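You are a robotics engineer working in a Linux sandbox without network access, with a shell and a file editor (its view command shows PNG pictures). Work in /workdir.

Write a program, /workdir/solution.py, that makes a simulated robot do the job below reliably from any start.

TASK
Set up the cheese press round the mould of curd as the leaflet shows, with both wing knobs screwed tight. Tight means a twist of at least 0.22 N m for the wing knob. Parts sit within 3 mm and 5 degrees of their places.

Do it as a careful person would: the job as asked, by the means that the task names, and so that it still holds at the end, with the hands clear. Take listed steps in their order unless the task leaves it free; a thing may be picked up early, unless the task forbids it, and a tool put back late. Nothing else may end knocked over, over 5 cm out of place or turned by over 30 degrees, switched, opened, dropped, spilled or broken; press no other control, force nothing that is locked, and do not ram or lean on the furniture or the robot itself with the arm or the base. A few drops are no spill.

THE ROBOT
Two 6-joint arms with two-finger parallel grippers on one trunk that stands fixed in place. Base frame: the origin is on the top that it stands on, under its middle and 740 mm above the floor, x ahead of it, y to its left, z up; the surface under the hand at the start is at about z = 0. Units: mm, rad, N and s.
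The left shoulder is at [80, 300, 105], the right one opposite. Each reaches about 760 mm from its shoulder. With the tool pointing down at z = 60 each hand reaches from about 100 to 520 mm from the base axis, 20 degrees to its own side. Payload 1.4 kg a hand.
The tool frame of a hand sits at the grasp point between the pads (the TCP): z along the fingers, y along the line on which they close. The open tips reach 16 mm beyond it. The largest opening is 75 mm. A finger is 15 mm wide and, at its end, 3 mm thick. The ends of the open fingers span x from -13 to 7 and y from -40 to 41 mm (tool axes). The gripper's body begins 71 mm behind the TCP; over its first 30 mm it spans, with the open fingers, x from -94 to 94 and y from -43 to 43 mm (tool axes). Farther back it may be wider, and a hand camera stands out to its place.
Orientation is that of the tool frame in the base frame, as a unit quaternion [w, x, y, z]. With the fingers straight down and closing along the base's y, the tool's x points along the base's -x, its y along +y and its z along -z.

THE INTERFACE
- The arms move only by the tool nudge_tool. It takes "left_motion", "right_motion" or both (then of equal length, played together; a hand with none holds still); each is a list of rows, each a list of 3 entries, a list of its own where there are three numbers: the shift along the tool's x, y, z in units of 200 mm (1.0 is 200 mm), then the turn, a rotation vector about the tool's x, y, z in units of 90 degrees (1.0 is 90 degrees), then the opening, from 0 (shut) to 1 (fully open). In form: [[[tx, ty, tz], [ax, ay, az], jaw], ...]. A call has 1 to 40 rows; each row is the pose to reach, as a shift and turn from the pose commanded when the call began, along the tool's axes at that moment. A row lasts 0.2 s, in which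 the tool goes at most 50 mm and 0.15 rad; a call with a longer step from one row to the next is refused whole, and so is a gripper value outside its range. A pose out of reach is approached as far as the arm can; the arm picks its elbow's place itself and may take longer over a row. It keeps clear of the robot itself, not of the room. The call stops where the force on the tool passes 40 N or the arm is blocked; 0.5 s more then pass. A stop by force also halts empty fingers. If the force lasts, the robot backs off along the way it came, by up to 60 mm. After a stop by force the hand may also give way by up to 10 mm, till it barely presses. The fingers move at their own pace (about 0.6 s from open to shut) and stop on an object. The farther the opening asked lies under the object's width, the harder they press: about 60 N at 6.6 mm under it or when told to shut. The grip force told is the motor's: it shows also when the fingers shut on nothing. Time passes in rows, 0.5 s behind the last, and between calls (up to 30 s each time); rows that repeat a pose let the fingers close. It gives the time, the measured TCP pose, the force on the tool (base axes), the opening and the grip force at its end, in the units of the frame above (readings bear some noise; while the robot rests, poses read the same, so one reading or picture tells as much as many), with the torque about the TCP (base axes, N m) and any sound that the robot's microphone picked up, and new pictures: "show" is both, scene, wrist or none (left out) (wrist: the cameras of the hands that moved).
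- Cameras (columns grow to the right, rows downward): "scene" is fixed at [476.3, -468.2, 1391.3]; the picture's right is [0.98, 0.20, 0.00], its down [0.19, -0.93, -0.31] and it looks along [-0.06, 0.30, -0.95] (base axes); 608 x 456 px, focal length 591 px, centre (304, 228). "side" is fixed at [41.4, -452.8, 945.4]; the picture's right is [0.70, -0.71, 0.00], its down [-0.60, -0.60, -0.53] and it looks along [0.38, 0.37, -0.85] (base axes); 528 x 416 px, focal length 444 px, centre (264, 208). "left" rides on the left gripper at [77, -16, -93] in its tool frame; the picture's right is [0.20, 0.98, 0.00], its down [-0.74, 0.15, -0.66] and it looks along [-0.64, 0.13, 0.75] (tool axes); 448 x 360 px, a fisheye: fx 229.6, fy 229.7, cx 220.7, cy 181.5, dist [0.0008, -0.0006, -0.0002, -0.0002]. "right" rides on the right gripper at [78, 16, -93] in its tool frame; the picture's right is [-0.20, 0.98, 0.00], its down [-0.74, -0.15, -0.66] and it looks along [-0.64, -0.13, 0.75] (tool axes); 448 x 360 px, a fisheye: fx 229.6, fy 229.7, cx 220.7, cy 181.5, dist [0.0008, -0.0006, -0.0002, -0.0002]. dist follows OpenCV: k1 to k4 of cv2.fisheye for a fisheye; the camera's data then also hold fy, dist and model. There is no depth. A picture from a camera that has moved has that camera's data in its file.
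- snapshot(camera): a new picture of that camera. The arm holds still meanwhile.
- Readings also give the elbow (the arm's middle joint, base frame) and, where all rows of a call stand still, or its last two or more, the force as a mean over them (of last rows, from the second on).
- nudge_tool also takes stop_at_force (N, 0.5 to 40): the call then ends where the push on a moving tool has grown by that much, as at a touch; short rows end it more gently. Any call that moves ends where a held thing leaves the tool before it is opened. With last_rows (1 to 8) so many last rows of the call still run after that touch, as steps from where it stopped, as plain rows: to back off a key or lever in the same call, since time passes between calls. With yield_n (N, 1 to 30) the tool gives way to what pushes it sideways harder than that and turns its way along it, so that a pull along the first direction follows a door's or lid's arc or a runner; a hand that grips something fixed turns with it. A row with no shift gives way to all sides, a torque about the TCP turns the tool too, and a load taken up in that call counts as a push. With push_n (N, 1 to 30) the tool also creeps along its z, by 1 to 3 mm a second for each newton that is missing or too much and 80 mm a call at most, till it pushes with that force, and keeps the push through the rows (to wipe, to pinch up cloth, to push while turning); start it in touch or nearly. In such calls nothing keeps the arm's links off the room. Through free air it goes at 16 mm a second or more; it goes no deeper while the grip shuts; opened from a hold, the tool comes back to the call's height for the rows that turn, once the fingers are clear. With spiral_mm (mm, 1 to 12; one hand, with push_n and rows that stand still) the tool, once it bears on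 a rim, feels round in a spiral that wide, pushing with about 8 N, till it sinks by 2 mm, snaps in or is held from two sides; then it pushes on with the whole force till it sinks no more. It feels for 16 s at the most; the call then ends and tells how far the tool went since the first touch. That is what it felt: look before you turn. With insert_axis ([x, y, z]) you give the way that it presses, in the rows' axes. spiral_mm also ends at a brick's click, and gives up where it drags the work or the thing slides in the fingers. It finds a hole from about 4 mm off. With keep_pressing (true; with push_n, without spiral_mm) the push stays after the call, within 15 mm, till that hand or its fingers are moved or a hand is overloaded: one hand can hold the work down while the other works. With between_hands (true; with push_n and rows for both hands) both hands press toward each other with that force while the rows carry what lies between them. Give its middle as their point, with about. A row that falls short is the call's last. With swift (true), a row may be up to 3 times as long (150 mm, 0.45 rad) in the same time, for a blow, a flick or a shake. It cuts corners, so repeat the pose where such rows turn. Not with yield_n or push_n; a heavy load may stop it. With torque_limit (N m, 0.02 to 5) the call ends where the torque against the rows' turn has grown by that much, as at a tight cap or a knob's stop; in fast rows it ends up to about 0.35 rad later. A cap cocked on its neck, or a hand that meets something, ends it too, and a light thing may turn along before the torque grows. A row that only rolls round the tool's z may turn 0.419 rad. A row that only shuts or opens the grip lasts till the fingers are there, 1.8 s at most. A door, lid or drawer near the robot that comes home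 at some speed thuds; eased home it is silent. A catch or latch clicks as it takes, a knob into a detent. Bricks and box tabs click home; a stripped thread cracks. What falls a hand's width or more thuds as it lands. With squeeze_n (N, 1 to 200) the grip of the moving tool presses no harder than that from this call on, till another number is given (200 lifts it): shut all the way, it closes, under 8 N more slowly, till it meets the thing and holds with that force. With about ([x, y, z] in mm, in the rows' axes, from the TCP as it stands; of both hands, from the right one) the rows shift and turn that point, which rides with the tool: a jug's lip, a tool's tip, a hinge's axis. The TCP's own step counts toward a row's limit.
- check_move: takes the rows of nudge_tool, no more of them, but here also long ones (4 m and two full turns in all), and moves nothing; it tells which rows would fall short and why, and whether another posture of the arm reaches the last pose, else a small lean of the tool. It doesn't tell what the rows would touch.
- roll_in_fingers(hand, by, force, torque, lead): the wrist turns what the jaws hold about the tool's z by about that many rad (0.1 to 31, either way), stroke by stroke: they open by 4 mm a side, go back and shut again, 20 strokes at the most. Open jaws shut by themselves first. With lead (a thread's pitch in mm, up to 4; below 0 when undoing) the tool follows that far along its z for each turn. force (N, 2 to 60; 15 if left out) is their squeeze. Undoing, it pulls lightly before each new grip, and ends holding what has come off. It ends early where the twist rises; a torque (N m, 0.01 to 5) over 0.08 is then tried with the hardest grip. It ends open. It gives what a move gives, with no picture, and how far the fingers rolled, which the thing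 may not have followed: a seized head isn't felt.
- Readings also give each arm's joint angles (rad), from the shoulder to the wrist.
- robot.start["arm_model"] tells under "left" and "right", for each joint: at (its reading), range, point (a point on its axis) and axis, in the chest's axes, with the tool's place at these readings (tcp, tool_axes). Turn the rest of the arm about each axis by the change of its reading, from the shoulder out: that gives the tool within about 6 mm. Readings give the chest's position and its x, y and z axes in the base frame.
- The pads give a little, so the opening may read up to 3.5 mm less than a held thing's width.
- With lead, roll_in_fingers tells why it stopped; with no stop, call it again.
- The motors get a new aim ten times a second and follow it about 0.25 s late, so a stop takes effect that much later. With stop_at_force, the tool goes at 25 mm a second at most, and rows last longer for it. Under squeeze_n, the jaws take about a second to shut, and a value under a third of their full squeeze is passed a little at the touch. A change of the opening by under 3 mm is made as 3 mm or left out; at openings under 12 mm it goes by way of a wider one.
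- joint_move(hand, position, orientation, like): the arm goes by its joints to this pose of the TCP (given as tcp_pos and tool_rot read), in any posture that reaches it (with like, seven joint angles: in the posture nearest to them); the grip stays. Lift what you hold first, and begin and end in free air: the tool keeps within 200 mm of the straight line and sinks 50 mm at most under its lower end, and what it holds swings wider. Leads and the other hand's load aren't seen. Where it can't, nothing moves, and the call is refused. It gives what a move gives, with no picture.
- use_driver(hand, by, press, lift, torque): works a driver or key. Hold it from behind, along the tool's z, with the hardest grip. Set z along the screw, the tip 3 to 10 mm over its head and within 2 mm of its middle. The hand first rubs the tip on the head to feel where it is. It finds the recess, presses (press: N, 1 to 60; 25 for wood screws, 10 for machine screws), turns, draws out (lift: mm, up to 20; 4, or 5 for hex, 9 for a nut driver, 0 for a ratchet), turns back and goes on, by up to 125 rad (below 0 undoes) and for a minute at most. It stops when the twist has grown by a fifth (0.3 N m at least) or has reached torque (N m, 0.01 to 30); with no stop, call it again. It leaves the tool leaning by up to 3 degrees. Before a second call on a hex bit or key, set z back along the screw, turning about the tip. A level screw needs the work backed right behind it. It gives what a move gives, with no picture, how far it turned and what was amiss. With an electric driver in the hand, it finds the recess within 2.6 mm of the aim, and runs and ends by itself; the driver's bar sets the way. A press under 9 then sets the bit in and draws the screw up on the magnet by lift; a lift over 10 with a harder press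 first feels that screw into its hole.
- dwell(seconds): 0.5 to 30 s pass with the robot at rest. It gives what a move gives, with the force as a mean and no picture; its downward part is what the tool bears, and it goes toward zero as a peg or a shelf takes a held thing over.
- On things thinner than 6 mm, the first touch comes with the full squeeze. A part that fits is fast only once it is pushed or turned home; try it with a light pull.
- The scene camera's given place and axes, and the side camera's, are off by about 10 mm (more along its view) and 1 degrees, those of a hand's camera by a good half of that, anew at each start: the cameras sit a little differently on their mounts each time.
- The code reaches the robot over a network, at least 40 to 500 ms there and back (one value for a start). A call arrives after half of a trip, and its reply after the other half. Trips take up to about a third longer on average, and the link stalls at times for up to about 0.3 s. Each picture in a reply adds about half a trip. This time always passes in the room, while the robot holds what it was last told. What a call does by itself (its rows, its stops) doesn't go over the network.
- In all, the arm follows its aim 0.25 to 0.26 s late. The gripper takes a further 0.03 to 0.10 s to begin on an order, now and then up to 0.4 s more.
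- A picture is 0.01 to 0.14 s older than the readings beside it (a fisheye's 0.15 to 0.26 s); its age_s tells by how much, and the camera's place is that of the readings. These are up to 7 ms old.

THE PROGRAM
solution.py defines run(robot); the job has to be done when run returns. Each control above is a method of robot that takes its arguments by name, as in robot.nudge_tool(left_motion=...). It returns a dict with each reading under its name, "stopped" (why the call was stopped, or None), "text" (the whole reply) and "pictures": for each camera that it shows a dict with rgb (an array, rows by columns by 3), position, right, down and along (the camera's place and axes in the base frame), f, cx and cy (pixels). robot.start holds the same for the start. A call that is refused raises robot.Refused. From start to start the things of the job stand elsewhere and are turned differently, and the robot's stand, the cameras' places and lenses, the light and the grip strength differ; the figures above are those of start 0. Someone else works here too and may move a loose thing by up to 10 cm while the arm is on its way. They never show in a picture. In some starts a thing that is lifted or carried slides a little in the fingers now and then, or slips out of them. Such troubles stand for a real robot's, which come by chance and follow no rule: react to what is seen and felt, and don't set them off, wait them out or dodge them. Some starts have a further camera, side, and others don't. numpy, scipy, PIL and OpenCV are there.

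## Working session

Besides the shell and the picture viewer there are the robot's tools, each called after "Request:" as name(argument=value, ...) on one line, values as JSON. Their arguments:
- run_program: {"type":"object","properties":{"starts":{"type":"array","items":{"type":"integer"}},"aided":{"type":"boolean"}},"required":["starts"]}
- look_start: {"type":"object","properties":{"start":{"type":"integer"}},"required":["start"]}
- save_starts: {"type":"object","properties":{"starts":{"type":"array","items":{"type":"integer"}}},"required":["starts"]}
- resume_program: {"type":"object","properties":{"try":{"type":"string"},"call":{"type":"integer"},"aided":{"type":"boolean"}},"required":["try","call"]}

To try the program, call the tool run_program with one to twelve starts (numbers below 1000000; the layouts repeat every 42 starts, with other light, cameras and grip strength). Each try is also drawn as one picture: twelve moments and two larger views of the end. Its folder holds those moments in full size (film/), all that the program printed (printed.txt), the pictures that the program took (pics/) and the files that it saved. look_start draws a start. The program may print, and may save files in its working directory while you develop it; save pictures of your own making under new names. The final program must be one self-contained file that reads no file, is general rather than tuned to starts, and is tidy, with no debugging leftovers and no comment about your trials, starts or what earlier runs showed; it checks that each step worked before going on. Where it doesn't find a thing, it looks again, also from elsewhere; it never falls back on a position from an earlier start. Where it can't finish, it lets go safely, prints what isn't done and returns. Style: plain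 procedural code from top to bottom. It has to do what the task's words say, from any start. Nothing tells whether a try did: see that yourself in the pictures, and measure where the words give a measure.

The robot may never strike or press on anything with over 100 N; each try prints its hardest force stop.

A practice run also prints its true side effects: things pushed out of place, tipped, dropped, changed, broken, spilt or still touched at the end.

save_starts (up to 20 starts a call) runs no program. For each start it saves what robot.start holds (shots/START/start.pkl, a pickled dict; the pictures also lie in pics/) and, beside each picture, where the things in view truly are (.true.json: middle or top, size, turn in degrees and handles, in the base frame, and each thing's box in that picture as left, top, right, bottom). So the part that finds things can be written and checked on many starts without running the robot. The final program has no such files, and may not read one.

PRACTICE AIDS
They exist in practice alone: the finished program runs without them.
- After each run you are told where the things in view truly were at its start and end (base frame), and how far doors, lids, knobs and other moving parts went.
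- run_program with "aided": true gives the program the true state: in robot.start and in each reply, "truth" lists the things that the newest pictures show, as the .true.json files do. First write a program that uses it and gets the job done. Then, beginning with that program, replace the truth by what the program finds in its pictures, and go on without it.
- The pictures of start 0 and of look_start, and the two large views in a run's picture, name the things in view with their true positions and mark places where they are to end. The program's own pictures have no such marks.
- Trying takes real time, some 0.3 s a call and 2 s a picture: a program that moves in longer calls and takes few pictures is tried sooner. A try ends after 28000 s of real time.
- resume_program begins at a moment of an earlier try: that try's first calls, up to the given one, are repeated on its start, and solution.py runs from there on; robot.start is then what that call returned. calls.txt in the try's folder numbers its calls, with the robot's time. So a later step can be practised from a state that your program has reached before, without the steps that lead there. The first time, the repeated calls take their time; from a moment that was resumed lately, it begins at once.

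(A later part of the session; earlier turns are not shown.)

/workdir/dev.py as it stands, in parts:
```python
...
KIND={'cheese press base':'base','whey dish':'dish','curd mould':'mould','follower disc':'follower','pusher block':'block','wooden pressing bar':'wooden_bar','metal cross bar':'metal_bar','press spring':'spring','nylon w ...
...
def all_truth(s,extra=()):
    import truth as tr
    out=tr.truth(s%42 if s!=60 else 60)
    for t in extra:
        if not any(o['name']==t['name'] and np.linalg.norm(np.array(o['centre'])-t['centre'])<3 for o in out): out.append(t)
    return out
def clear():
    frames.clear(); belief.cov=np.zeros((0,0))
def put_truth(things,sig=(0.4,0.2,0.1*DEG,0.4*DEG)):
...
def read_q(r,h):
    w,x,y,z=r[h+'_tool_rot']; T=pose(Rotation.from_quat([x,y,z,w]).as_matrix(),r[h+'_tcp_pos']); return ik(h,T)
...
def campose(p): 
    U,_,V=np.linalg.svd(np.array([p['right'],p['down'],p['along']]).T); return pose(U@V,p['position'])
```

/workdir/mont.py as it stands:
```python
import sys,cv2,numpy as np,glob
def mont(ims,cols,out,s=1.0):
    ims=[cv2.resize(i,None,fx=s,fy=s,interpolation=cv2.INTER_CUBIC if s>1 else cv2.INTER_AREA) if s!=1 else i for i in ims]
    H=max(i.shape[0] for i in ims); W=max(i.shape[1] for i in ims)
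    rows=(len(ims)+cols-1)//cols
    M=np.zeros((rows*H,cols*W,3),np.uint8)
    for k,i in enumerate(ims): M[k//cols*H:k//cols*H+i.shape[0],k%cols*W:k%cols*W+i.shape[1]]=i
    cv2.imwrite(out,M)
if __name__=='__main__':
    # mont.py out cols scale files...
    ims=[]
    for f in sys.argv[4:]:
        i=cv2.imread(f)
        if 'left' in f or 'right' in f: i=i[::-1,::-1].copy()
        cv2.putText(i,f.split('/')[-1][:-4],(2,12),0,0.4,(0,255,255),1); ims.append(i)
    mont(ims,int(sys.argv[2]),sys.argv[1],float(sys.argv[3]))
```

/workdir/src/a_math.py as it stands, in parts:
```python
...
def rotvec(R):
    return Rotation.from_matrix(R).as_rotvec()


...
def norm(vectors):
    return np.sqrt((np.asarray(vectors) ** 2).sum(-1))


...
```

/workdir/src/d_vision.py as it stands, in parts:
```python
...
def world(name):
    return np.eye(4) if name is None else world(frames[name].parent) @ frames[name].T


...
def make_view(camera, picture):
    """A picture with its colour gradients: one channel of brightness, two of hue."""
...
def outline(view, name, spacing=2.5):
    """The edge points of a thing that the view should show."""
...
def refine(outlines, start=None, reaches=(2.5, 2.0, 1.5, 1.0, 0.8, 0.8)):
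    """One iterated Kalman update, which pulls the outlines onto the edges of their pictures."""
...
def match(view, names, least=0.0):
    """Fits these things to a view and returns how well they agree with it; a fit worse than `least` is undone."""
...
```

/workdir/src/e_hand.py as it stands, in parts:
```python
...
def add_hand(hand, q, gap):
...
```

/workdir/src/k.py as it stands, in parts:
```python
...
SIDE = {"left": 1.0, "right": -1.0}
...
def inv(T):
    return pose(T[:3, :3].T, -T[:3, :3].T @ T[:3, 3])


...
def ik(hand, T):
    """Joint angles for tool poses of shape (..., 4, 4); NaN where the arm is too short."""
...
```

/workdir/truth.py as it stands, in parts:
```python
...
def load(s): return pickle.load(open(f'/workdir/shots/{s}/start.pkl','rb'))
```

```bash
cd /workdir && cat src/d_vision.py src/e_hand.py dev.py t1.py
```

```text
# ---------------------------------------------------------------- what is where: frames and their uncertainty

frames = {}
belief = Record(cov=np.zeros((0, 0)))


def new_block(sigmas):
    """Makes room in the filter for further unknowns and returns their indices."""
    n, k = len(belief.cov), len(sigmas)
    cov = np.zeros((n + k, n + k))
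    cov[:n, :n], cov[n:, n:] = belief.cov, np.diag(np.square(sigmas))
    belief.cov = cov
    return np.arange(n, n + k)


def reset_block(block, cov):
    belief.cov[block, :], belief.cov[:, block] = 0, 0
    belief.cov[np.ix_(block, block)] = cov


def spread(T, sideways, height, lean, yaw):
    """Covariance, in the axes of the pose T, of errors along and about the room's axes."""
    R = np.kron(np.eye(2), T[:3, :3])
    return R.T @ np.diag(np.square([sideways, sideways, height, lean, lean, yaw]) + 1e-12) @ R


def world(name):
    return np.eye(4) if name is None else world(frames[name].parent) @ frames[name].T


def put(name, T, sigmas, parent=None, kind=None):
    """Declares a frame to be at the pose T in the room, fixed to a parent, with these errors (see spread)."""
    if name not in frames:
        frames[name] = Record(kind=kind, block=new_block(np.zeros(6)), arm=None, seen=0.0)
    frame = frames[name]
    frame.parent, frame.T = parent, inv(world(parent)) @ T
    reset_block(frame.block, spread(T, *sigmas))


def loosen(name, *sigmas):
    block = frames[name].block
    belief.cov[np.ix_(block, block)] += spread(world(name), *sigmas)


def chain(name):
    return [] if name is None else [name] + chain(frames[name].parent)


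def nudge_frames(step):
    for name, frame in frames.items():
        if frame.arm is not None:
            frame.arm.errors = frame.arm.errors + step[frame.block]
            locate_hand(name)
        elif len(frame.block) and step[frame.block].any():
            frame.T = frame.T @ pose(rot(step[frame.block[3:]]), step[frame.block[:3]])


def remember():
    return belief.cov.copy(), {name: (f.T, f.arm and f.arm.errors) for name, f in frames.items()}


def restore(memory):
    belief.cov = memory[0].copy()
    for name, (T, errors) in memory[1].items():
        frames[name].T = T
        if errors is not None:
            frames[name].arm.errors = errors


# ---------------------------------------------------------------- pictures and model edges

def make_view(camera, picture):
    """A picture with its colour gradients: one channel of brightness, two of hue."""
    rgb = cv2.GaussianBlur(picture["rgb"].astype(np.float32), (0, 0), 0.7)
    level = rgb.mean(2, keepdims=True) + 20
    grey = cv2.GaussianBlur(level, (0, 0), 2.5)[..., None]
    hue = cv2.GaussianBlur((rgb + 20) / level, (0, 0), 2.0)
    gradients = []
    for dx, dy in ((1, 0), (0, 1)):
        g = cv2.Scharr(rgb, cv2.CV_32F, dx, dy, scale=1 / 32) / grey
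        light = g.mean(2, keepdims=True)
        tint = g - light * hue
        gradients.append(np.dstack([light, 1.3 * (tint[..., 0] - tint[..., 2]), 2.0 * tint[..., 1]]))
    gx, gy = gradients
    tensor = np.dstack([(gx * gx).sum(2), (gx * gy).sum(2), (gy * gy).sum(2)])
    return Record(camera=camera, rgb=rgb, tensor=tensor, maps=None, fisheye=picture.get("model") == "fisheye",
                  f=picture["f"], centre=np.array([picture["cx"], picture["cy"]]) - 0.5, size=np.array(rgb.shape[1::-1]))


def project(view, points):
    """Pixels of points given in the camera's axes."""
    if view.fisheye:
        off = np.maximum(np.hypot(points[..., 0], points[..., 1]), 1e-9)
        return view.centre + points[..., :2] * (view.f * np.arctan2(off, points[..., 2]) / off)[..., None]
    return view.centre + points[..., :2] * (view.f / np.maximum(points[..., 2], 1e-3))[..., None]


def in_picture(view, pixels, border=3):
    inside = ((pixels > border) & (pixels < view.size - 1 - border)).all(-1)
    return inside & (norm(pixels - view.centre) < 236 - border) if view.fisheye else inside


def hidden(eye, points, skip=()):
    """Which points of the room are hidden from the eye by the things and the arms."""
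    covered = np.zeros(len(points), bool)
    ray, length = unit(points - eye), norm(points - eye)
    for name, frame in frames.items():
        if frame.kind is None or name in skip:
            continue
        shape, back = MODELS[frame.kind], inv(world(name))
        centre = apply(inv(back), shape.middle) - eye
        near = np.flatnonzero(~covered & (norm(centre - ray * np.clip(ray @ centre, 0, length)[:, None]) < shape.radius))
        for solid in shape.solids if len(near) else ():
            covered[near] |= length_inside(solid, apply(back, eye), apply(back, points[near])) > 0.6
    for centre, radius in arm_occluders(eye):
        covered |= norm(centre - eye - ray * np.clip(ray @ (centre - eye), 0, length)[:, None]) < radius
    return covered


def model_edges(kind, eye, focal, spacing):
    """Edge points, directions and weights of a model seen from an eye in its own axes, about `spacing` pixels apart."""
    shape = MODELS[kind]
    per_sample = EDGE_STEP * focal / max(norm(shape.middle - eye) - 0.4 * shape.radius, 40)
    edges = shape.edges[::max(1, int(round(spacing / per_sample)))]
    centre, direction, radius = edges[:, :3], edges[:, 3:6], edges[:, 6:7]
    to_eye = eye - centre
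    to_eye -= direction * (to_eye * direction).sum(1, keepdims=True)
    sine = np.minimum(np.abs(radius) / np.maximum(norm(to_eye), 1e-6)[:, None], 1)
    points = centre + radius * np.sqrt(1 - sine ** 2) * np.cross(direction, unit(to_eye)) + np.abs(radius) * sine * unit(to_eye)
    return points, direction, edges[:, 7]


def outline(view, name, spacing=2.5):
    """The edge points of a thing that the view should show."""
    T, camera = world(name), world(view.camera)
    points, directions, weights = model_edges(frames[name].kind, apply(inv(T), camera[:3, 3]), view.f, spacing)
    local = apply(inv(camera) @ T, points)
    keep = in_picture(view, project(view, local))
    keep[keep] = ~hidden(camera[:3, 3], apply(T, points[keep]))
    return Record(view=view, name=name, points=points[keep], directions=directions[keep], weights=weights[keep])


def linearise(edges):
    """Pixels and normals of an outline, and how its pixels move with each unknown of the filter."""
    view, T = edges.view, world(edges.name)
    back = inv(world(view.camera))
    points = apply(T, edges.points)
    local = apply(back, points)
    pixels = project(view, local)
    slope = np.stack([(project(view, local + 0.01 * axis) - pixels) / 0.01 for axis in back[:3, :3].T], -1)
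    tangent = np.einsum("nij,nj->ni", slope, edges.directions @ T[:3, :3].T)
    normals = unit(tangent)[:, ::-1] * [1, -1]
    jacobian = np.zeros((len(points), 2, len(belief.cov)))
    carriers, viewers = chain(edges.name), chain(view.camera)
    for name in set(carriers) ^ set(viewers):
        frame, F = frames[name], world(name)
        if len(frame.block):
            along = slope @ F[:3, :3]
            twist = np.concatenate([along, np.cross(apply(inv(F), points)[:, None], along)], -1)
            jacobian[:, :, frame.block] = (1 if name in carriers else -1) * (twist if frame.arm is None else twist @ frame.arm.gain)
    facing = np.minimum(1, 1.5 * norm(tangent) / norm(slope.reshape(-1, 6)) * np.sqrt(2))
    return pixels, normals, jacobian, edges.weights * facing


def edge_strength(tensor, nx, ny):
    """Contrast across the normal (nx, ny), lessened where the picture's edge runs another way."""
    across = np.maximum(tensor[..., 0] * nx * nx + 2 * tensor[..., 1] * nx * ny + tensor[..., 2] * ny * ny, 0)
    return np.sqrt(across) * (across / (tensor[..., 0] + tensor[..., 2] + 1e-5)) ** 2


def trust(strength):
    return strength ** 2 / (strength ** 2 + 0.06 ** 2)


def nearest_edges(view, pixels, normals, reach):
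    """For each pixel the offset along its normal to the likeliest edge of the picture, and the trust in that edge."""
    offsets = np.arange(-np.ceil(2.5 * reach) - 1, np.ceil(2.5 * reach) + 1.1, 0.5)
    at = (pixels[:, None] + offsets[:, None] * normals[:, None]).astype(np.float32)
    s = edge_strength(cv2.remap(view.tensor, at[..., 0], at[..., 1], cv2.INTER_CUBIC), normals[:, :1], normals[:, 1:])
    before, mid, after = s[:, :-4], s[:, 2:-2], s[:, 4:]
    peak = (mid >= s[:, 1:-3]) & (mid > s[:, 3:-1])
    where = offsets[2:-2] + np.clip(0.5 * (before - after) / np.minimum(before - 2 * mid + after, -1e-9), -0.5, 0.5)
    best = (peak * trust(mid) * mid ** 0.5 * np.exp(-0.5 * (where / reach) ** 2)).argmax(1)
    rows = np.arange(len(pixels))
    return where[rows, best], (peak * trust(mid))[rows, best]


def agreement(edges):
    """The share of an outline that lies on edges of the picture."""
    if len(edges.points) < 6:
        return 0.0
    pixels, normals, _, weights = linearise(edges)
    offset, found = nearest_edges(edges.view, pixels, normals, 1.0)
    return float(weights @ (found * np.exp(-0.5 * (offset / 0.9) ** 2)) / weights.sum())


def refine(outlines, start=None, reaches=(2.5, 2.0, 1.5, 1.0, 0.8, 0.8)):
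    """One iterated Kalman update, which pulls the outlines onto the edges of their pictures."""
    outlines = [edges for edges in outlines if len(edges.points) >= 6]
    if not outlines:
        return
    n = len(belief.cov)
    total = np.zeros(n) if start is None else start.copy()
    nudge_frames(total)
    for reach in reaches:
        information, pull = np.zeros((n, n)), np.zeros(n)
        for edges in outlines:
            pixels, normals, jacobian, weights = linearise(edges)
            offset, found = nearest_edges(edges.view, pixels, normals, reach)
            used = np.flatnonzero(jacobian.any((0, 1)))
            rows = np.einsum("ni,nij->nj", normals, jacobian[:, :, used])
            weights = weights * found / (1 + (offset / reach) ** 2) ** 2
            weights *= 1 / (0.6 ** 2 * (1 + weights.sum() / 60))
            information[np.ix_(used, used)] += (rows.T * weights) @ rows
            pull[used] += (rows.T * weights) @ (offset + rows @ total[used])
        cov = np.linalg.solve(np.eye(n) + belief.cov @ information, belief.cov)
        step = cov @ pull - total
        nudge_frames(step)
        total += step
    belief.cov = (cov + cov.T) / 2


def edge_maps(view):
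    """Trust in an edge near each pixel, for eight directions, less what any place thereabouts would score."""
    if view.maps is None:
        maps = []
        for a in np.arange(8) * np.pi / 8:
            m = cv2.GaussianBlur(cv2.dilate(trust(edge_strength(view.tensor, np.cos(a), np.sin(a))).astype(np.float32), np.ones((2, 2))), (0, 0), 1.0)
            maps.append(m - 0.7 * cv2.blur(m, (25, 25)))
        view.maps = np.pad(np.array(maps), ((0, 0), (1, 1), (1, 1)))
    return view.maps


def map_scores(view, pixels, normals, weights):
    """Mean edge score of outlines given as pixels of shape (..., n, 2)."""
    maps = edge_maps(view)
    direction = np.round(np.arctan2(normals[..., 1], normals[..., 0]) * 8 / np.pi).astype(int) % 8
    x, y = (np.clip(pixels[..., k] + 2, 0, view.size[k] + 1).astype(int) for k in (0, 1))
    return maps[direction, y, x] @ weights / weights.sum()


def first_guesses(outlines, count=4):
    """Steps of the filter that bring the outlines of one view near its edges, from a search along the main uncertainties."""
    view = outlines[0].view
    pixels, normals, jacobian, weights = (np.concatenate(part) for part in zip(*map(linearise, outlines)))
    used = np.flatnonzero(jacobian.any((0, 1)))
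    if not len(used):
        return [None]
    pick = np.unique(np.linspace(0, len(pixels) - 1, 160).astype(int))
    pixels, normals, jacobian, weights = pixels[pick], normals[pick], jacobian[pick][:, :, used], weights[pick]
    values, vectors = np.linalg.eigh(belief.cov[np.ix_(used, used)])
    root = vectors * np.sqrt(np.maximum(values, 0))
    across = np.einsum("ni,nij->nj", normals, jacobian) @ root
    sizes, modes = np.linalg.svd(across / np.sqrt(len(pixels)), full_matrices=False)[1:]
    if sizes[0] < 0.8:
        return [None]
    sizes, modes = sizes[:6], modes[:6][sizes[:6] > 0.3]
    sizes = sizes[:len(modes)]
    motion = np.moveaxis(jacobian @ (root @ modes.T), -1, 0).reshape(len(modes), -1).astype(np.float32)

    def rate(z):
        moved = pixels.astype(np.float32) + (z.astype(np.float32) @ motion).reshape(len(z), -1, 2)
        return map_scores(view, moved, normals, weights) - 0.004 * (z ** 2).sum(1)

    step = 1.3
    while np.prod(2 * np.floor(3 * sizes[:3] / step) + 1) > 30000:
        step *= 1.1
    axes = [np.arange(-int(3 * s / step), int(3 * s / step) + 1) * step / s if k < 3 else [0.0] for k, s in enumerate(sizes)]
    grid = np.stack(np.meshgrid(*axes, indexing="ij"), -1).reshape(-1, len(sizes))
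    scores = np.concatenate([rate(part) for part in np.array_split(grid, len(grid) // 3000 + 1)])
    found, random = [], np.random.default_rng(0)
    for _ in range(3 * count):
        z = grid[scores.argmax()]
        scores[norm((grid - z) * sizes) < 2.2 * step] = -9
        for scale in (2.0, 1.5, 1.0, 0.7, 0.5):
            trials = z + np.vstack([0 * z, random.normal(size=(100, len(z))) * np.minimum(scale / sizes, 0.5 * scale)])
            rates = rate(trials)
            z = trials[rates.argmax()]
        found.append((rates.max(), z))
    found.sort(key=lambda item: -item[0])
    gain = belief.cov[:, used] @ (vectors / np.sqrt(np.maximum(values, 1e-14)) * (values > 1e-14)) @ modes.T
    kept = []
    for score, z in found:
        if score > 0.7 * found[0][0] - 0.02 and all(norm((z - other) * sizes) > 1.5 for other in kept):
            kept.append(z)
    return [gain @ z for z in kept[:count]]


def match(view, names, least=0.0):
    """Fits these things to a view and returns how well they agree with it; a fit worse than `least` is undone."""
    before, best = remember(), (least, None)
    outlines = [edges for edges in (outline(view, name) for name in names) if len(edges.points) >= 6]
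    if not outlines:
        return 0.0
    for guess in first_guesses(outlines):
        if guess is not None:
            nudge_frames(guess)
            outlines = [outline(view, edges.name) for edges in outlines]
            restore(before)
        refine(outlines, guess)
        score = np.average([agreement(edges) for edges in outlines], weights=[np.sqrt(len(e.points) + 1e-9) for e in outlines])
        if score > best[0]:
            best = score, remember()
        restore(before)
    if best[1] is None:
        return 0.0
    restore(best[1])
    return best[0]


# ---------------------------------------------------------------- the hands in the filter

CAMERA_MOUNT = {"left": pose(rot([-0.5991, -0.4877, 1.304]), (77.5, -16.0, -93.5)),
                "right": pose(rot([-0.5151, -0.6324, 1.6898]), (77.5, 16.0, -93.5))}
ARM_SIGMAS = np.r_[[15, 15, 15], np.full(3, 3 * DEG)]


def add_hand(hand, q, gap):
    arm = Record(q=q, errors=np.zeros(6), gain=None)
    frames[hand] = Record(kind="palm", parent=None, T=None, block=new_block(ARM_SIGMAS), arm=arm)
    locate_hand(hand)
    put(hand + " camera", world(hand) @ CAMERA_MOUNT[hand], (4, 4, 0.6 * DEG, 0.6 * DEG), hand)
    for finger in "ab":
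        frames[f"{hand} finger {finger}"] = Record(kind="finger_" + finger, parent=hand, T=None, block=np.zeros(0, int), arm=None)
    set_gap(hand, gap)


def set_gap(hand, gap):
    frames[hand + " finger a"].T, frames[hand + " finger b"].T = shift(0, gap / 2, 0), shift(0, -gap / 2, 0)


def locate_hand(hand):
    frame = frames[hand]
    frame.T = fk(hand, frame.arm.q) @ pose(rot(frame.arm.errors[3:]), frame.arm.errors[:3])
    frame.arm.gain = np.eye(6)


def arm_occluders(eye):
    return []
import sys,glob,pickle,json,time,os
sys.path.insert(0,'/workdir')
_files=[f for f in sorted(glob.glob('/workdir/src/[a-z]_*.py'))]
for _f in _files: exec(compile(open(_f).read(),_f,'exec'))
from mont import mont
np.set_printoptions(precision=2,suppress=True,linewidth=170)
KIND={'cheese press base':'base','whey dish':'dish','curd mould':'mould','follower disc':'follower','pusher block':'block','wooden pressing bar':'wooden_bar','metal cross bar':'metal_bar','press spring':'spring','nylon washer':'washer','wing knob':'knob','gauge pin':'pin','peg board':'board','bar rest':'rest','leaflet':'leaflet'}
def true_pose(t):
    k=KIND[t['name']]; c=np.array(t['centre']); yaw=t['yaw']*DEG
    if t['tilt']>60:
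        R=rz(yaw)@rx(np.pi/2); return pose(R,np.r_[c[:2],t['size'][1]/2]-R@[0,0,t['size'][2]/2])
    T=pose(rz(yaw),[c[0],c[1],t['foot_top_z'][0]])
    if k=='dish': T=T@shift(0,8,0)
    return T
def all_truth(s,extra=()):
    import truth as tr
    out=tr.truth(s%42 if s!=60 else 60)
    for t in extra:
        if not any(o['name']==t['name'] and np.linalg.norm(np.array(o['centre'])-t['centre'])<3 for o in out): out.append(t)
    return out
def clear():
    frames.clear(); belief.cov=np.zeros((0,0))
def put_truth(things,sig=(0.4,0.2,0.1*DEG,0.4*DEG)):
    names=[]
    for t in things:
        k=KIND[t['name']]
        if k not in MODELS or 3<t['tilt']<60: continue
        n=k if k not in('spring','washer','knob') else f"{k} {1+sum(x.startswith(k) for x in names)}"
        if n in names: continue
        put(n,true_pose(t),sig,None,k); names.append(n)
    return names
def read_q(r,h):
    w,x,y,z=r[h+'_tool_rot']; T=pose(Rotation.from_quat([x,y,z,w]).as_matrix(),r[h+'_tcp_pos']); return ik(h,T)
def draw(view,names,s=2,rgb=None,crop=None,gamma=0.8):
    im=(np.clip((view.rgb if rgb is None else rgb)/255.,0,1)**gamma*255).astype(np.uint8)[...,::-1]
    im=cv2.resize(im,None,fx=s,fy=s,interpolation=cv2.INTER_CUBIC)
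    for n in names:
        e=outline(view,n)
        if len(e.points)<1: continue
        px=linearise(e)[0]
        for p in px: cv2.circle(im,tuple(((p+0.5)*s*16-8).astype(int)),10 if s<3 else 16,(0,255,0),-1,cv2.LINE_AA,4)
    if crop is not None:
        c,r=crop; x0,y0=int((c[0]-r)*s),int((c[1]-r)*s); w=int(2*r*s)
        im=cv2.copyMakeBorder(im,w,w,w,w,0)[y0+w:y0+2*w,x0+w:x0+2*w]
    return im[::-1,::-1].copy() if view.fisheye else im
def campose(p): 
    U,_,V=np.linalg.svd(np.array([p['right'],p['down'],p['along']]).T); return pose(U@V,p['position'])
from dev import *
L=pickle.load(open('runs/009_start4/pics.pkl','rb'))
things=all_truth(4,[t for p in L for t in p['reading'].get('truth',[])])
ims=[]
for p in L[3:15:2]:
    clear(); names=put_truth(things); h=p['cam']
    add_hand(h,read_q(p['reading'],h),p['reading'][h+'_finger_gap'])
    v=make_view(h+' camera',p['pic']); t=time.time()
    F=[h+' finger a',h+' finger b']
    s0=match(v,F); s=match(v,names)
    print(round(s0,2),round(s,2),frames[h].arm.errors[:3],frames[h].arm.errors[3:]/DEG,(inv(CAMERA_MOUNT[h])@frames[h+' camera'].T)[:3,3],round(time.time()-t,2))
    ims.append(draw(v,names+F,1.4,p['pic']['rgb']))
mont(ims,3,'v/a.png')
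```

```bash
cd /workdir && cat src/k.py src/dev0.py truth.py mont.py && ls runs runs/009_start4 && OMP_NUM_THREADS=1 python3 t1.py
```

```text
import numpy as np
import cv2
from scipy.spatial.transform import Rotation as Rot

SIDE = {"left": 1.0, "right": -1.0}
Q_LOW = np.array([-2.583, -1.535, 0.035, -1.535, 0.035, -2.059])
Q_HIGH = np.array([3.019, 2.059, 3.054, 1.535, 3.106, 2.059])
UPPER, FORE, FORE_BEND = 264.0, np.hypot(245.0, 60.0), np.arctan2(60.0, 245.0)
WRIST, TCP_OFFSET = 74.0, np.array([44.0, 0.0, 166.4])
DOWN = np.diag([-1.0, 1.0, -1.0])


def rot(v):
    return cv2.Rodrigues(np.asarray(v, float))[0]


def rotvec(R):
    return Rot.from_matrix(R).as_rotvec()


def rx(a):
    return rot([a, 0, 0])


def ry(a):
    return rot([0, a, 0])


def rz(a):
    return rot([0, 0, a])


def pose(R, p):
    T = np.eye(4)
    T[:3, :3], T[:3, 3] = R, p
    return T


def inv(T):
    return pose(T[:3, :3].T, -T[:3, :3].T @ T[:3, 3])


def unit(v):
    v = np.asarray(v, float)
    return v / np.linalg.norm(v)


def wrap(a):
    return (a + np.pi) % (2 * np.pi) - np.pi


def fk(hand, q):
    s = SIDE[hand]
    A = rz(-s * q[0])
    def ray(a):
        return np.array([np.sin(a), 0.0, np.cos(a)])
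    pitch = q[1] + q[2] + q[3]
    w = np.array([20.0, 0, 105.0]) + UPPER * ray(q[1]) + FORE * ray(q[1] + q[2] - FORE_BEND) + WRIST * ray(pitch)
    R = A @ ry(pitch - np.pi) @ rx(s * (q[4] - np.pi / 2)) @ rz(s * q[5]) @ DOWN
    return pose(R, np.array([60.0, 300.0 * s, 0]) + A @ w + R @ TCP_OFFSET)


def ik(hand, T):
    """Joint angles for tool poses of shape (..., 4, 4); NaN where the arm is too short."""
    s = SIDE[hand]
    R = T[..., :3, :3]
    w = T[..., :3, 3] - R @ TCP_OFFSET - np.array([60.0, 300.0 * s, 105.0])
    yaw = np.arctan2(w[..., 1], w[..., 0])
    c, n = np.cos(yaw)[..., None], np.sin(yaw)[..., None]
    out, side, up = c * R[..., 0, :] + n * R[..., 1, :], c * R[..., 1, :] - n * R[..., 0, :], R[..., 2, :]
    lean = np.arcsin(np.clip(side[..., 2], -1, 1))
    pitch = np.pi - np.arctan2(out[..., 2], -up[..., 2])
    roll = np.arctan2(-side[..., 0], side[..., 1])
    r = np.hypot(w[..., 0], w[..., 1]) - 20.0 - WRIST * np.sin(pitch)
    z = w[..., 2] - WRIST * np.cos(pitch)
    with np.errstate(invalid="ignore"):
        bend = np.arccos((r * r + z * z - UPPER ** 2 - FORE ** 2) / (2 * UPPER * FORE))
    q1 = np.arctan2(r, z) - np.arctan2(FORE * np.sin(bend), UPPER + FORE * np.cos(bend))
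    q2 = bend + FORE_BEND
    return np.stack([-s * yaw, q1, q2, pitch - q1 - q2, np.pi / 2 + s * lean, s * roll], -1)


def joint_margin(q):
    return np.nan_to_num(np.minimum(q - Q_LOW, Q_HIGH - q).min(-1), nan=-1.0)
import pickle, os, time
np.set_printoptions(precision=2, suppress=True, linewidth=160)
LOG = []
class Dev:
    def __init__(s, robot):
        s.robot = robot; s.last = robot.start
        s.cmd = {h: s.read(h) for h in SIDE}
        s.jaw = {h: 1.0 for h in SIDE}
        s.pics = []
    def read(s, h, r=None):
        r = r or s.last
        w, x, y, z = r[h + "_tool_rot"]
        return pose(Rot.from_quat([x, y, z, w]).as_matrix(), r[h + "_tcp_pos"])
    def q(s, h):
        return np.delete(s.last[h + "_joint angles"], 2)
    def rows(s, h, poses, jaw, step=40., turn=0.13):
        T0 = s.cmd[h]; out = []; A = T0
        for B in poses:
            d = B[:3, 3] - A[:3, 3]; w = rotvec(A[:3, :3].T @ B[:3, :3])
            n = int(max(1, np.ceil(np.linalg.norm(d) / step), np.ceil(np.linalg.norm(w) / turn)))
            for k in range(1, n + 1):
                out.append(pose(A[:3, :3] @ rot(w * k / n), A[:3, 3] + d * k / n))
            A = B
        return out
    def move(s, h, poses, jaw=None, step=40., turn=0.13, hold=0, **kw):
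        if isinstance(poses, np.ndarray): poses = [poses]
        if jaw is not None: s.jaw[h] = jaw
        P = s.rows(h, poses, jaw, step, turn); P += [P[-1]] * hold
        while P:
            part, P = P[:40], P[40:]
            I = inv(s.cmd[h])
            rows = [[((I @ T)[:3, 3] / 200).tolist(), (rotvec((I @ T)[:3, :3]) / (np.pi / 2)).tolist(), s.jaw[h]] for T in part]
            s.last = s.robot.nudge_tool(**{h + "_motion": rows}, **kw)
            s.cmd[h] = part[-1]
            if s.last["stopped"]:
                print("STOPPED", s.last["stopped"]); break
        return s.last
    def jmove(s, h, T, **kw):
        q0, q1 = ik(h, s.cmd[h]), ik(h, T)
        assert joint_margin(q1) > 0, q1
        n = int(np.abs(q1 - q0).max() / 0.06) + 1
        return s.move(h, [fk(h, q0 + (q1 - q0) * k / n) for k in range(1, n + 1)], **kw)
    def err(s, h):
        M = s.read(h)
        return M[:3, 3] - s.cmd[h][:3, 3], np.degrees(s.q(h) - ik(h, s.cmd[h]))
    def snap(s, cam, tag=""):
        r = s.robot.snapshot(camera=cam); s.last = {**s.last, **r}
        s.pics.append(dict(cam=cam, tag=tag, pic=r["pictures"][cam], reading={k: v for k, v in s.last.items() if k != "pictures"}, cmd={h: s.cmd[h].copy() for h in SIDE}))
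        return r["pictures"][cam]
    def save(s):
        pickle.dump(s.pics, open("pics.pkl", "wb"))

CAM = {"left": pose(np.array([[0.20, 0.98, 0.0], [-0.74, 0.15, -0.66], [-0.64, 0.13, 0.75]]).T, [77, -16, -93]),
       "right": pose(np.array([[-0.20, 0.98, 0.0], [-0.74, -0.15, -0.66], [-0.64, -0.13, 0.75]]).T, [78, 16, -93])}
def tool(p, az=0., tilt=0., roll=0.):
    return pose(rz(np.radians(az)) @ ry(-np.radians(tilt)) @ rz(np.radians(roll)) @ DOWN, p)

def view_pose(h, target, dist, az, el, below=20., zmin=60., rolls=(0, 15, -15, 30, -30, 50, -50, 70, -70, 90, -90)):
    """camera `dist` from target, looking along azimuth az, el degrees below level; target `below` deg off the axis away from the fingers"""
    a, e = np.radians(az), np.radians(el)
    ray = np.array([np.cos(a) * np.cos(e), np.sin(a) * np.cos(e), -np.sin(e)])
    side = np.array([-np.sin(a), np.cos(a), 0]); up = np.cross(ray, side)
    best = None
    for ro in rolls:
        R = rot(ray * np.radians(ro)) @ np.array([side, up, ray]).T @ rx(-np.radians(below))
        U, _, V = np.linalg.svd(CAM[h][:3, :3]); C = pose(U @ V, CAM[h][:3, 3])
        T = pose(R, np.array(target) - ray * dist) @ inv(C)
        if joint_margin(ik(h, T)) > 0.05 and T[2, 3] > zmin: return T
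import json,glob,os,pickle
def truth(s):
    out=[]
    for f in sorted(glob.glob(f'/workdir/shots/{s}/pics/*.true.json')):
        for t in json.load(open(f))['things']:
            if not any(o['name']==t['name'] and o['centre']==t['centre'] for o in out): out.append(t)
    return out
def starts():
    return sorted(int(d) for d in os.listdir('/workdir/shots'))
def load(s): return pickle.load(open(f'/workdir/shots/{s}/start.pkl','rb'))
import sys,cv2,numpy as np,glob
def mont(ims,cols,out,s=1.0):
    ims=[cv2.resize(i,None,fx=s,fy=s,interpolation=cv2.INTER_CUBIC if s>1 else cv2.INTER_AREA) if s!=1 else i for i in ims]
    H=max(i.shape[0] for i in ims); W=max(i.shape[1] for i in ims)
    rows=(len(ims)+cols-1)//cols
    M=np.zeros((rows*H,cols*W,3),np.uint8)
    for k,i in enumerate(ims): M[k//cols*H:k//cols*H+i.shape[0],k%cols*W:k%cols*W+i.shape[1]]=i
    cv2.imwrite(out,M)
if __name__=='__main__':
    # mont.py out cols scale files...
    ims=[]
    for f in sys.argv[4:]:
        i=cv2.imread(f)
        if 'left' in f or 'right' in f: i=i[::-1,::-1].copy()
        cv2.putText(i,f.split('/')[-1][:-4],(2,12),0,0.4,(0,255,255),1); ims.append(i)
    mont(ims,int(sys.argv[2]),sys.argv[1],float(sys.argv[3]))
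runs:
004_start4
005_start0
006_start4
007_start4
008_start4
009_start0
009_start1
009_start2
009_start4
009_start5
009_start6

runs/009_start4:
calls.txt
film
film.png
pics
pics.pkl
printed.txt
solution.py
0.5 0.59 [ 1.29  0.81 -4.51] [-0.38 -1.77  1.17] [ 0.44  2.09 -3.36] 0.3
0.41 0.55 [ 3.26 -1.26 -2.84] [ 0.33 -2.58  2.76] [-4.03  4.6  -1.16] 0.35
0.46 0.61 [ 4.58 -2.81 -7.55] [ 0.72 -1.28  2.89] [-3.78  4.18 -1.06] 0.2
0.43 0.54 [ 0.1   0.27 -2.94] [ 0.19 -0.68  1.33] [-1.26  3.78 -4.04] 0.16
0.46 0.59 [  5.36  -0.9  -11.47] [ 1.44 -0.81  3.61] [-6.17  4.25  0.42] 0.18
0.41 0.54 [0.36 2.66 4.39] [-0.01 -0.86  1.2 ] [ -1.38   5.55 -10.29] 0.3
```

View /workdir/v/a.png

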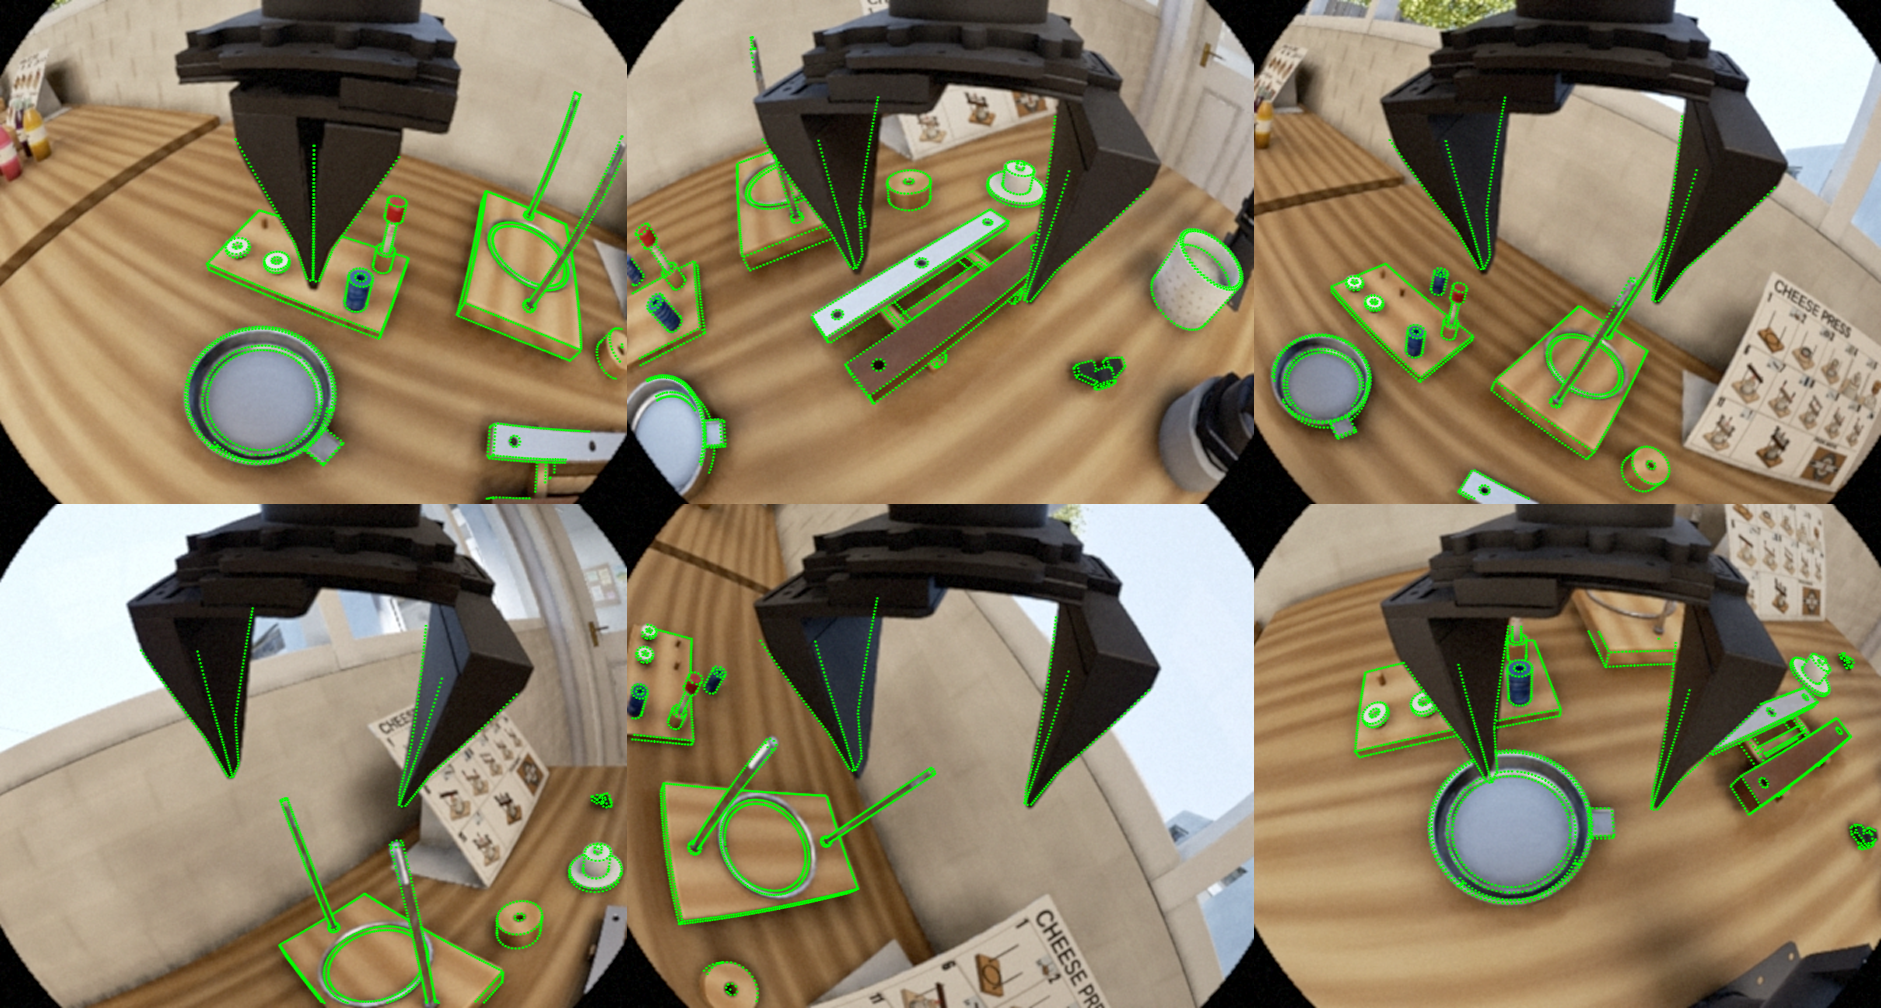

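```bash
cd /workdir && cat > fit1.py <<'EOF'
from dev import *
# camera pose for every survey picture, from the parts at their true places
out=[]
for run in sorted(glob.glob('runs/009_start*')):
    s=int(run.split('start')[1]); L=pickle.load(open(run+'/pics.pkl','rb'))
    base=all_truth(s)
    nleft=0
    for i,p in enumerate(L):
        h=p['cam']
        if h not in SIDE: continue
        now=p['reading'].get('truth',[])
        things=[t for t in now]
        for t in base:
            if not any(o['name']==t['name'] and (np.linalg.norm(np.array(o['centre'])-t['centre'])<3 or KIND[t['name']] not in('spring','washer','knob')) for o in things): things.append(t)
        clear(); names=put_truth(things,(0.15,0.1,0.05*DEG,0.15*DEG))
        q=read_q(p['reading'],h); gap=p['reading'][h+'_finger_gap']
        add_hand(h,q,gap)
        v=make_view(h+' camera',p['pic'])
        sc=match(v,names); 
        for k in range(2): refine([outline(v,n) for n in names],None,(1.0,0.8))
        C=world(h+' camera'); n=sum(len(outline(v,x).points) for x in names)
        out.append(dict(run=run,s=s,i=i,h=h,q=q,gap=gap,C=C,sc=sc,n=n,things=things,given=campose(p['pic']),cmd=ik(h,p['cmd'][h])))
        d=inv(campose(p['pic']))@C
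        print(s,i,h,round(sc,2),n,d[:3,3],rotvec(d[:3,:3])/DEG,flush=True)
pickle.dump(out,open('fit1.pkl','wb'))
EOF
OMP_NUM_THREADS=1 python3 fit1.py | awk 'NR<=50 || $4<0.45'
```

```text
0 2 left 0.79 356 [-1.57 -0.95 -5.39] [-3.2   1.38 -1.19]
0 3 left 0.64 1384 [-10.32  -1.78  -6.28] [-3.16  1.85 -0.45]
0 4 left 0.62 2061 [-13.65  -6.6   -5.35] [-3.86  1.46 -0.62]
0 5 left 0.59 2133 [-19.51  -1.13  -3.74] [-3.21  1.48 -0.63]
0 6 left 0.63 1744 [-20.13   2.31  -5.58] [-2.99  1.42 -0.62]
0 7 left 0.66 1332 [-10.44   0.61  -8.88] [-3.22 -0.14 -1.57]
0 8 left 0.63 1115 [-14.47   8.55  -8.64] [-1.29  1.91  0.6 ]
0 9 left 0.62 1175 [-16.76  10.02  -9.6 ] [-0.96  2.76 -0.48]
0 10 left 0.66 906 [-16.71  14.18  -9.14] [-0.22  3.07  0.08]
0 11 left 0.64 1092 [ -8.79   0.22 -12.1 ] [-2.11 -1.42 -2.21]
0 12 left 0.6 1283 [-4.04  0.2  -1.85] [-2.95 -0.96 -2.45]
0 13 left 0.59 1634 [-11.83  -3.64  -6.24] [-1.93  3.17  0.47]
0 14 right 0.75 8 [4.28 1.94 2.39] [ 0.7  -0.18  0.93]
0 15 right 0.57 677 [ 1.08  5.33 10.21] [1.84 1.25 0.86]
0 16 right 0.51 1801 [0.62 4.99 9.64] [1.51 0.78 0.29]
0 17 right 0.44 1912 [-3.01  5.82  9.44] [1.98 0.95 0.52]
0 18 right 0.51 1972 [-4.61  1.88 10.01] [1.89 1.   0.08]
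0 19 right 0.52 1943 [-1.35  4.18 11.69] [1.58 2.05 0.7 ]
0 20 right 0.55 994 [3.18 6.9  9.61] [1.65 0.97 0.39]
0 21 right 0.9 29 [-5.47  3.7  -2.6 ] [ 1.17 -0.93 -0.18]
0 22 right 0.65 407 [-2.22 -0.64 12.63] [ 0.38 -0.7  -1.96]
0 23 right 0.46 1687 [  1.02 -12.45  13.71] [0.1  2.2  1.56]
0 24 right 0.49 1439 [-0.8   4.9  12.35] [0.3  1.79 0.55]
0 25 right 0.67 275 [3.49 4.87 5.89] [ 2.03  0.89 -0.29]
1 2 left 0.6 1069 [-0.35  2.14 -8.89] [ 0.62 -1.26 -0.05]
1 3 left 0.58 1957 [-0.76  5.89 -5.57] [ 1.27 -0.89  0.42]
1 4 left 0.5 2316 [ 6.4   2.33 -6.1 ] [ 0.71 -1.69 -0.01]
1 5 left 0.46 2024 [12.06  9.59 -5.99] [ 2.35 -2.21 -0.21]
1 6 left 0.55 1823 [ 8.48  0.83 -6.36] [ 1.34 -1.49 -0.16]
1 7 left 0.62 1585 [ 6.13  4.66 -8.62] [ 1.62 -1.28  1.3 ]
1 8 left 0.59 1384 [ 3.65  1.62 -8.59] [ 0.54 -1.76 -0.22]
1 9 left 0.57 1399 [  3.5  -12.93 -10.96] [-0.41 -1.9  -1.19]
1 10 left 0.63 996 [ -1.86  -6.93 -13.64] [-0.66 -1.39 -0.53]
1 11 left 0.57 1781 [10.86 -0.67 -5.15] [ 0.86 -0.72  2.37]
1 12 left 0.54 1133 [-2.13  6.54 -7.54] [ 1.23 -1.4   0.27]
1 13 left 0.48 2616 [ 3.8   6.85 -3.76] [ 0.18 -1.71 -0.61]
1 14 right 0.0 0 [-0.48 -0.18 -0.04] [ 0.04 -0.03  0.02]
1 15 right 0.63 317 [8.65 4.77 3.78] [-0.01 -1.4   2.63]
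1 16 right 0.61 1073 [10.18  1.32  3.91] [ 0.22 -1.68  2.67]
1 17 right 0.55 1465 [ 7.83 -1.15  3.35] [ 0.41 -1.16  3.19]
1 18 right 0.53 1999 [8.76 1.33 3.05] [ 0.68 -1.11  2.77]
1 19 right 0.53 1817 [ 8.44 -2.06  6.38] [-0.35 -0.85  3.16]
1 20 right 0.52 714 [11.06  3.19  5.38] [-0.04 -1.38  1.57]
1 21 right 0.95 26 [ 7.82  3.1  -1.67] [ 1.11 -0.14  1.22]
1 22 right 0.7 246 [ 6.96 -1.12  4.17] [ 1.   -1.85  0.62]
1 23 right 0.48 1099 [10.62 -8.05  6.11] [-0.78 -1.39  3.36]
1 24 right 0.51 1223 [ 6.33 -1.1   7.07] [-1.13 -1.38  2.12]
1 25 right 0.96 8 [3.56 5.47 7.37] [-0.37 -0.96  0.72]
2 2 left 0.64 163 [-11.15  -3.75  -6.42] [-4.47  2.89 -0.07]
2 3 left 0.62 904 [-0.88  5.14  9.44] [-0.78  0.59 -1.18]
5 5 left 0.39 2180 [-19.27  -6.87   6.  ] [-3.46  1.28 -4.2 ]
5 17 right 0.43 2027 [1.45 0.6  3.07] [ 1.11 -0.01 -1.79]
6 14 right 0.19 116 [-28.1  -31.18 -17.75] [ 4.51  3.62 -3.93]
6 22 right 0.25 187 [-21.63   1.45 -27.98] [ 2.12 -4.19 -3.34]
```

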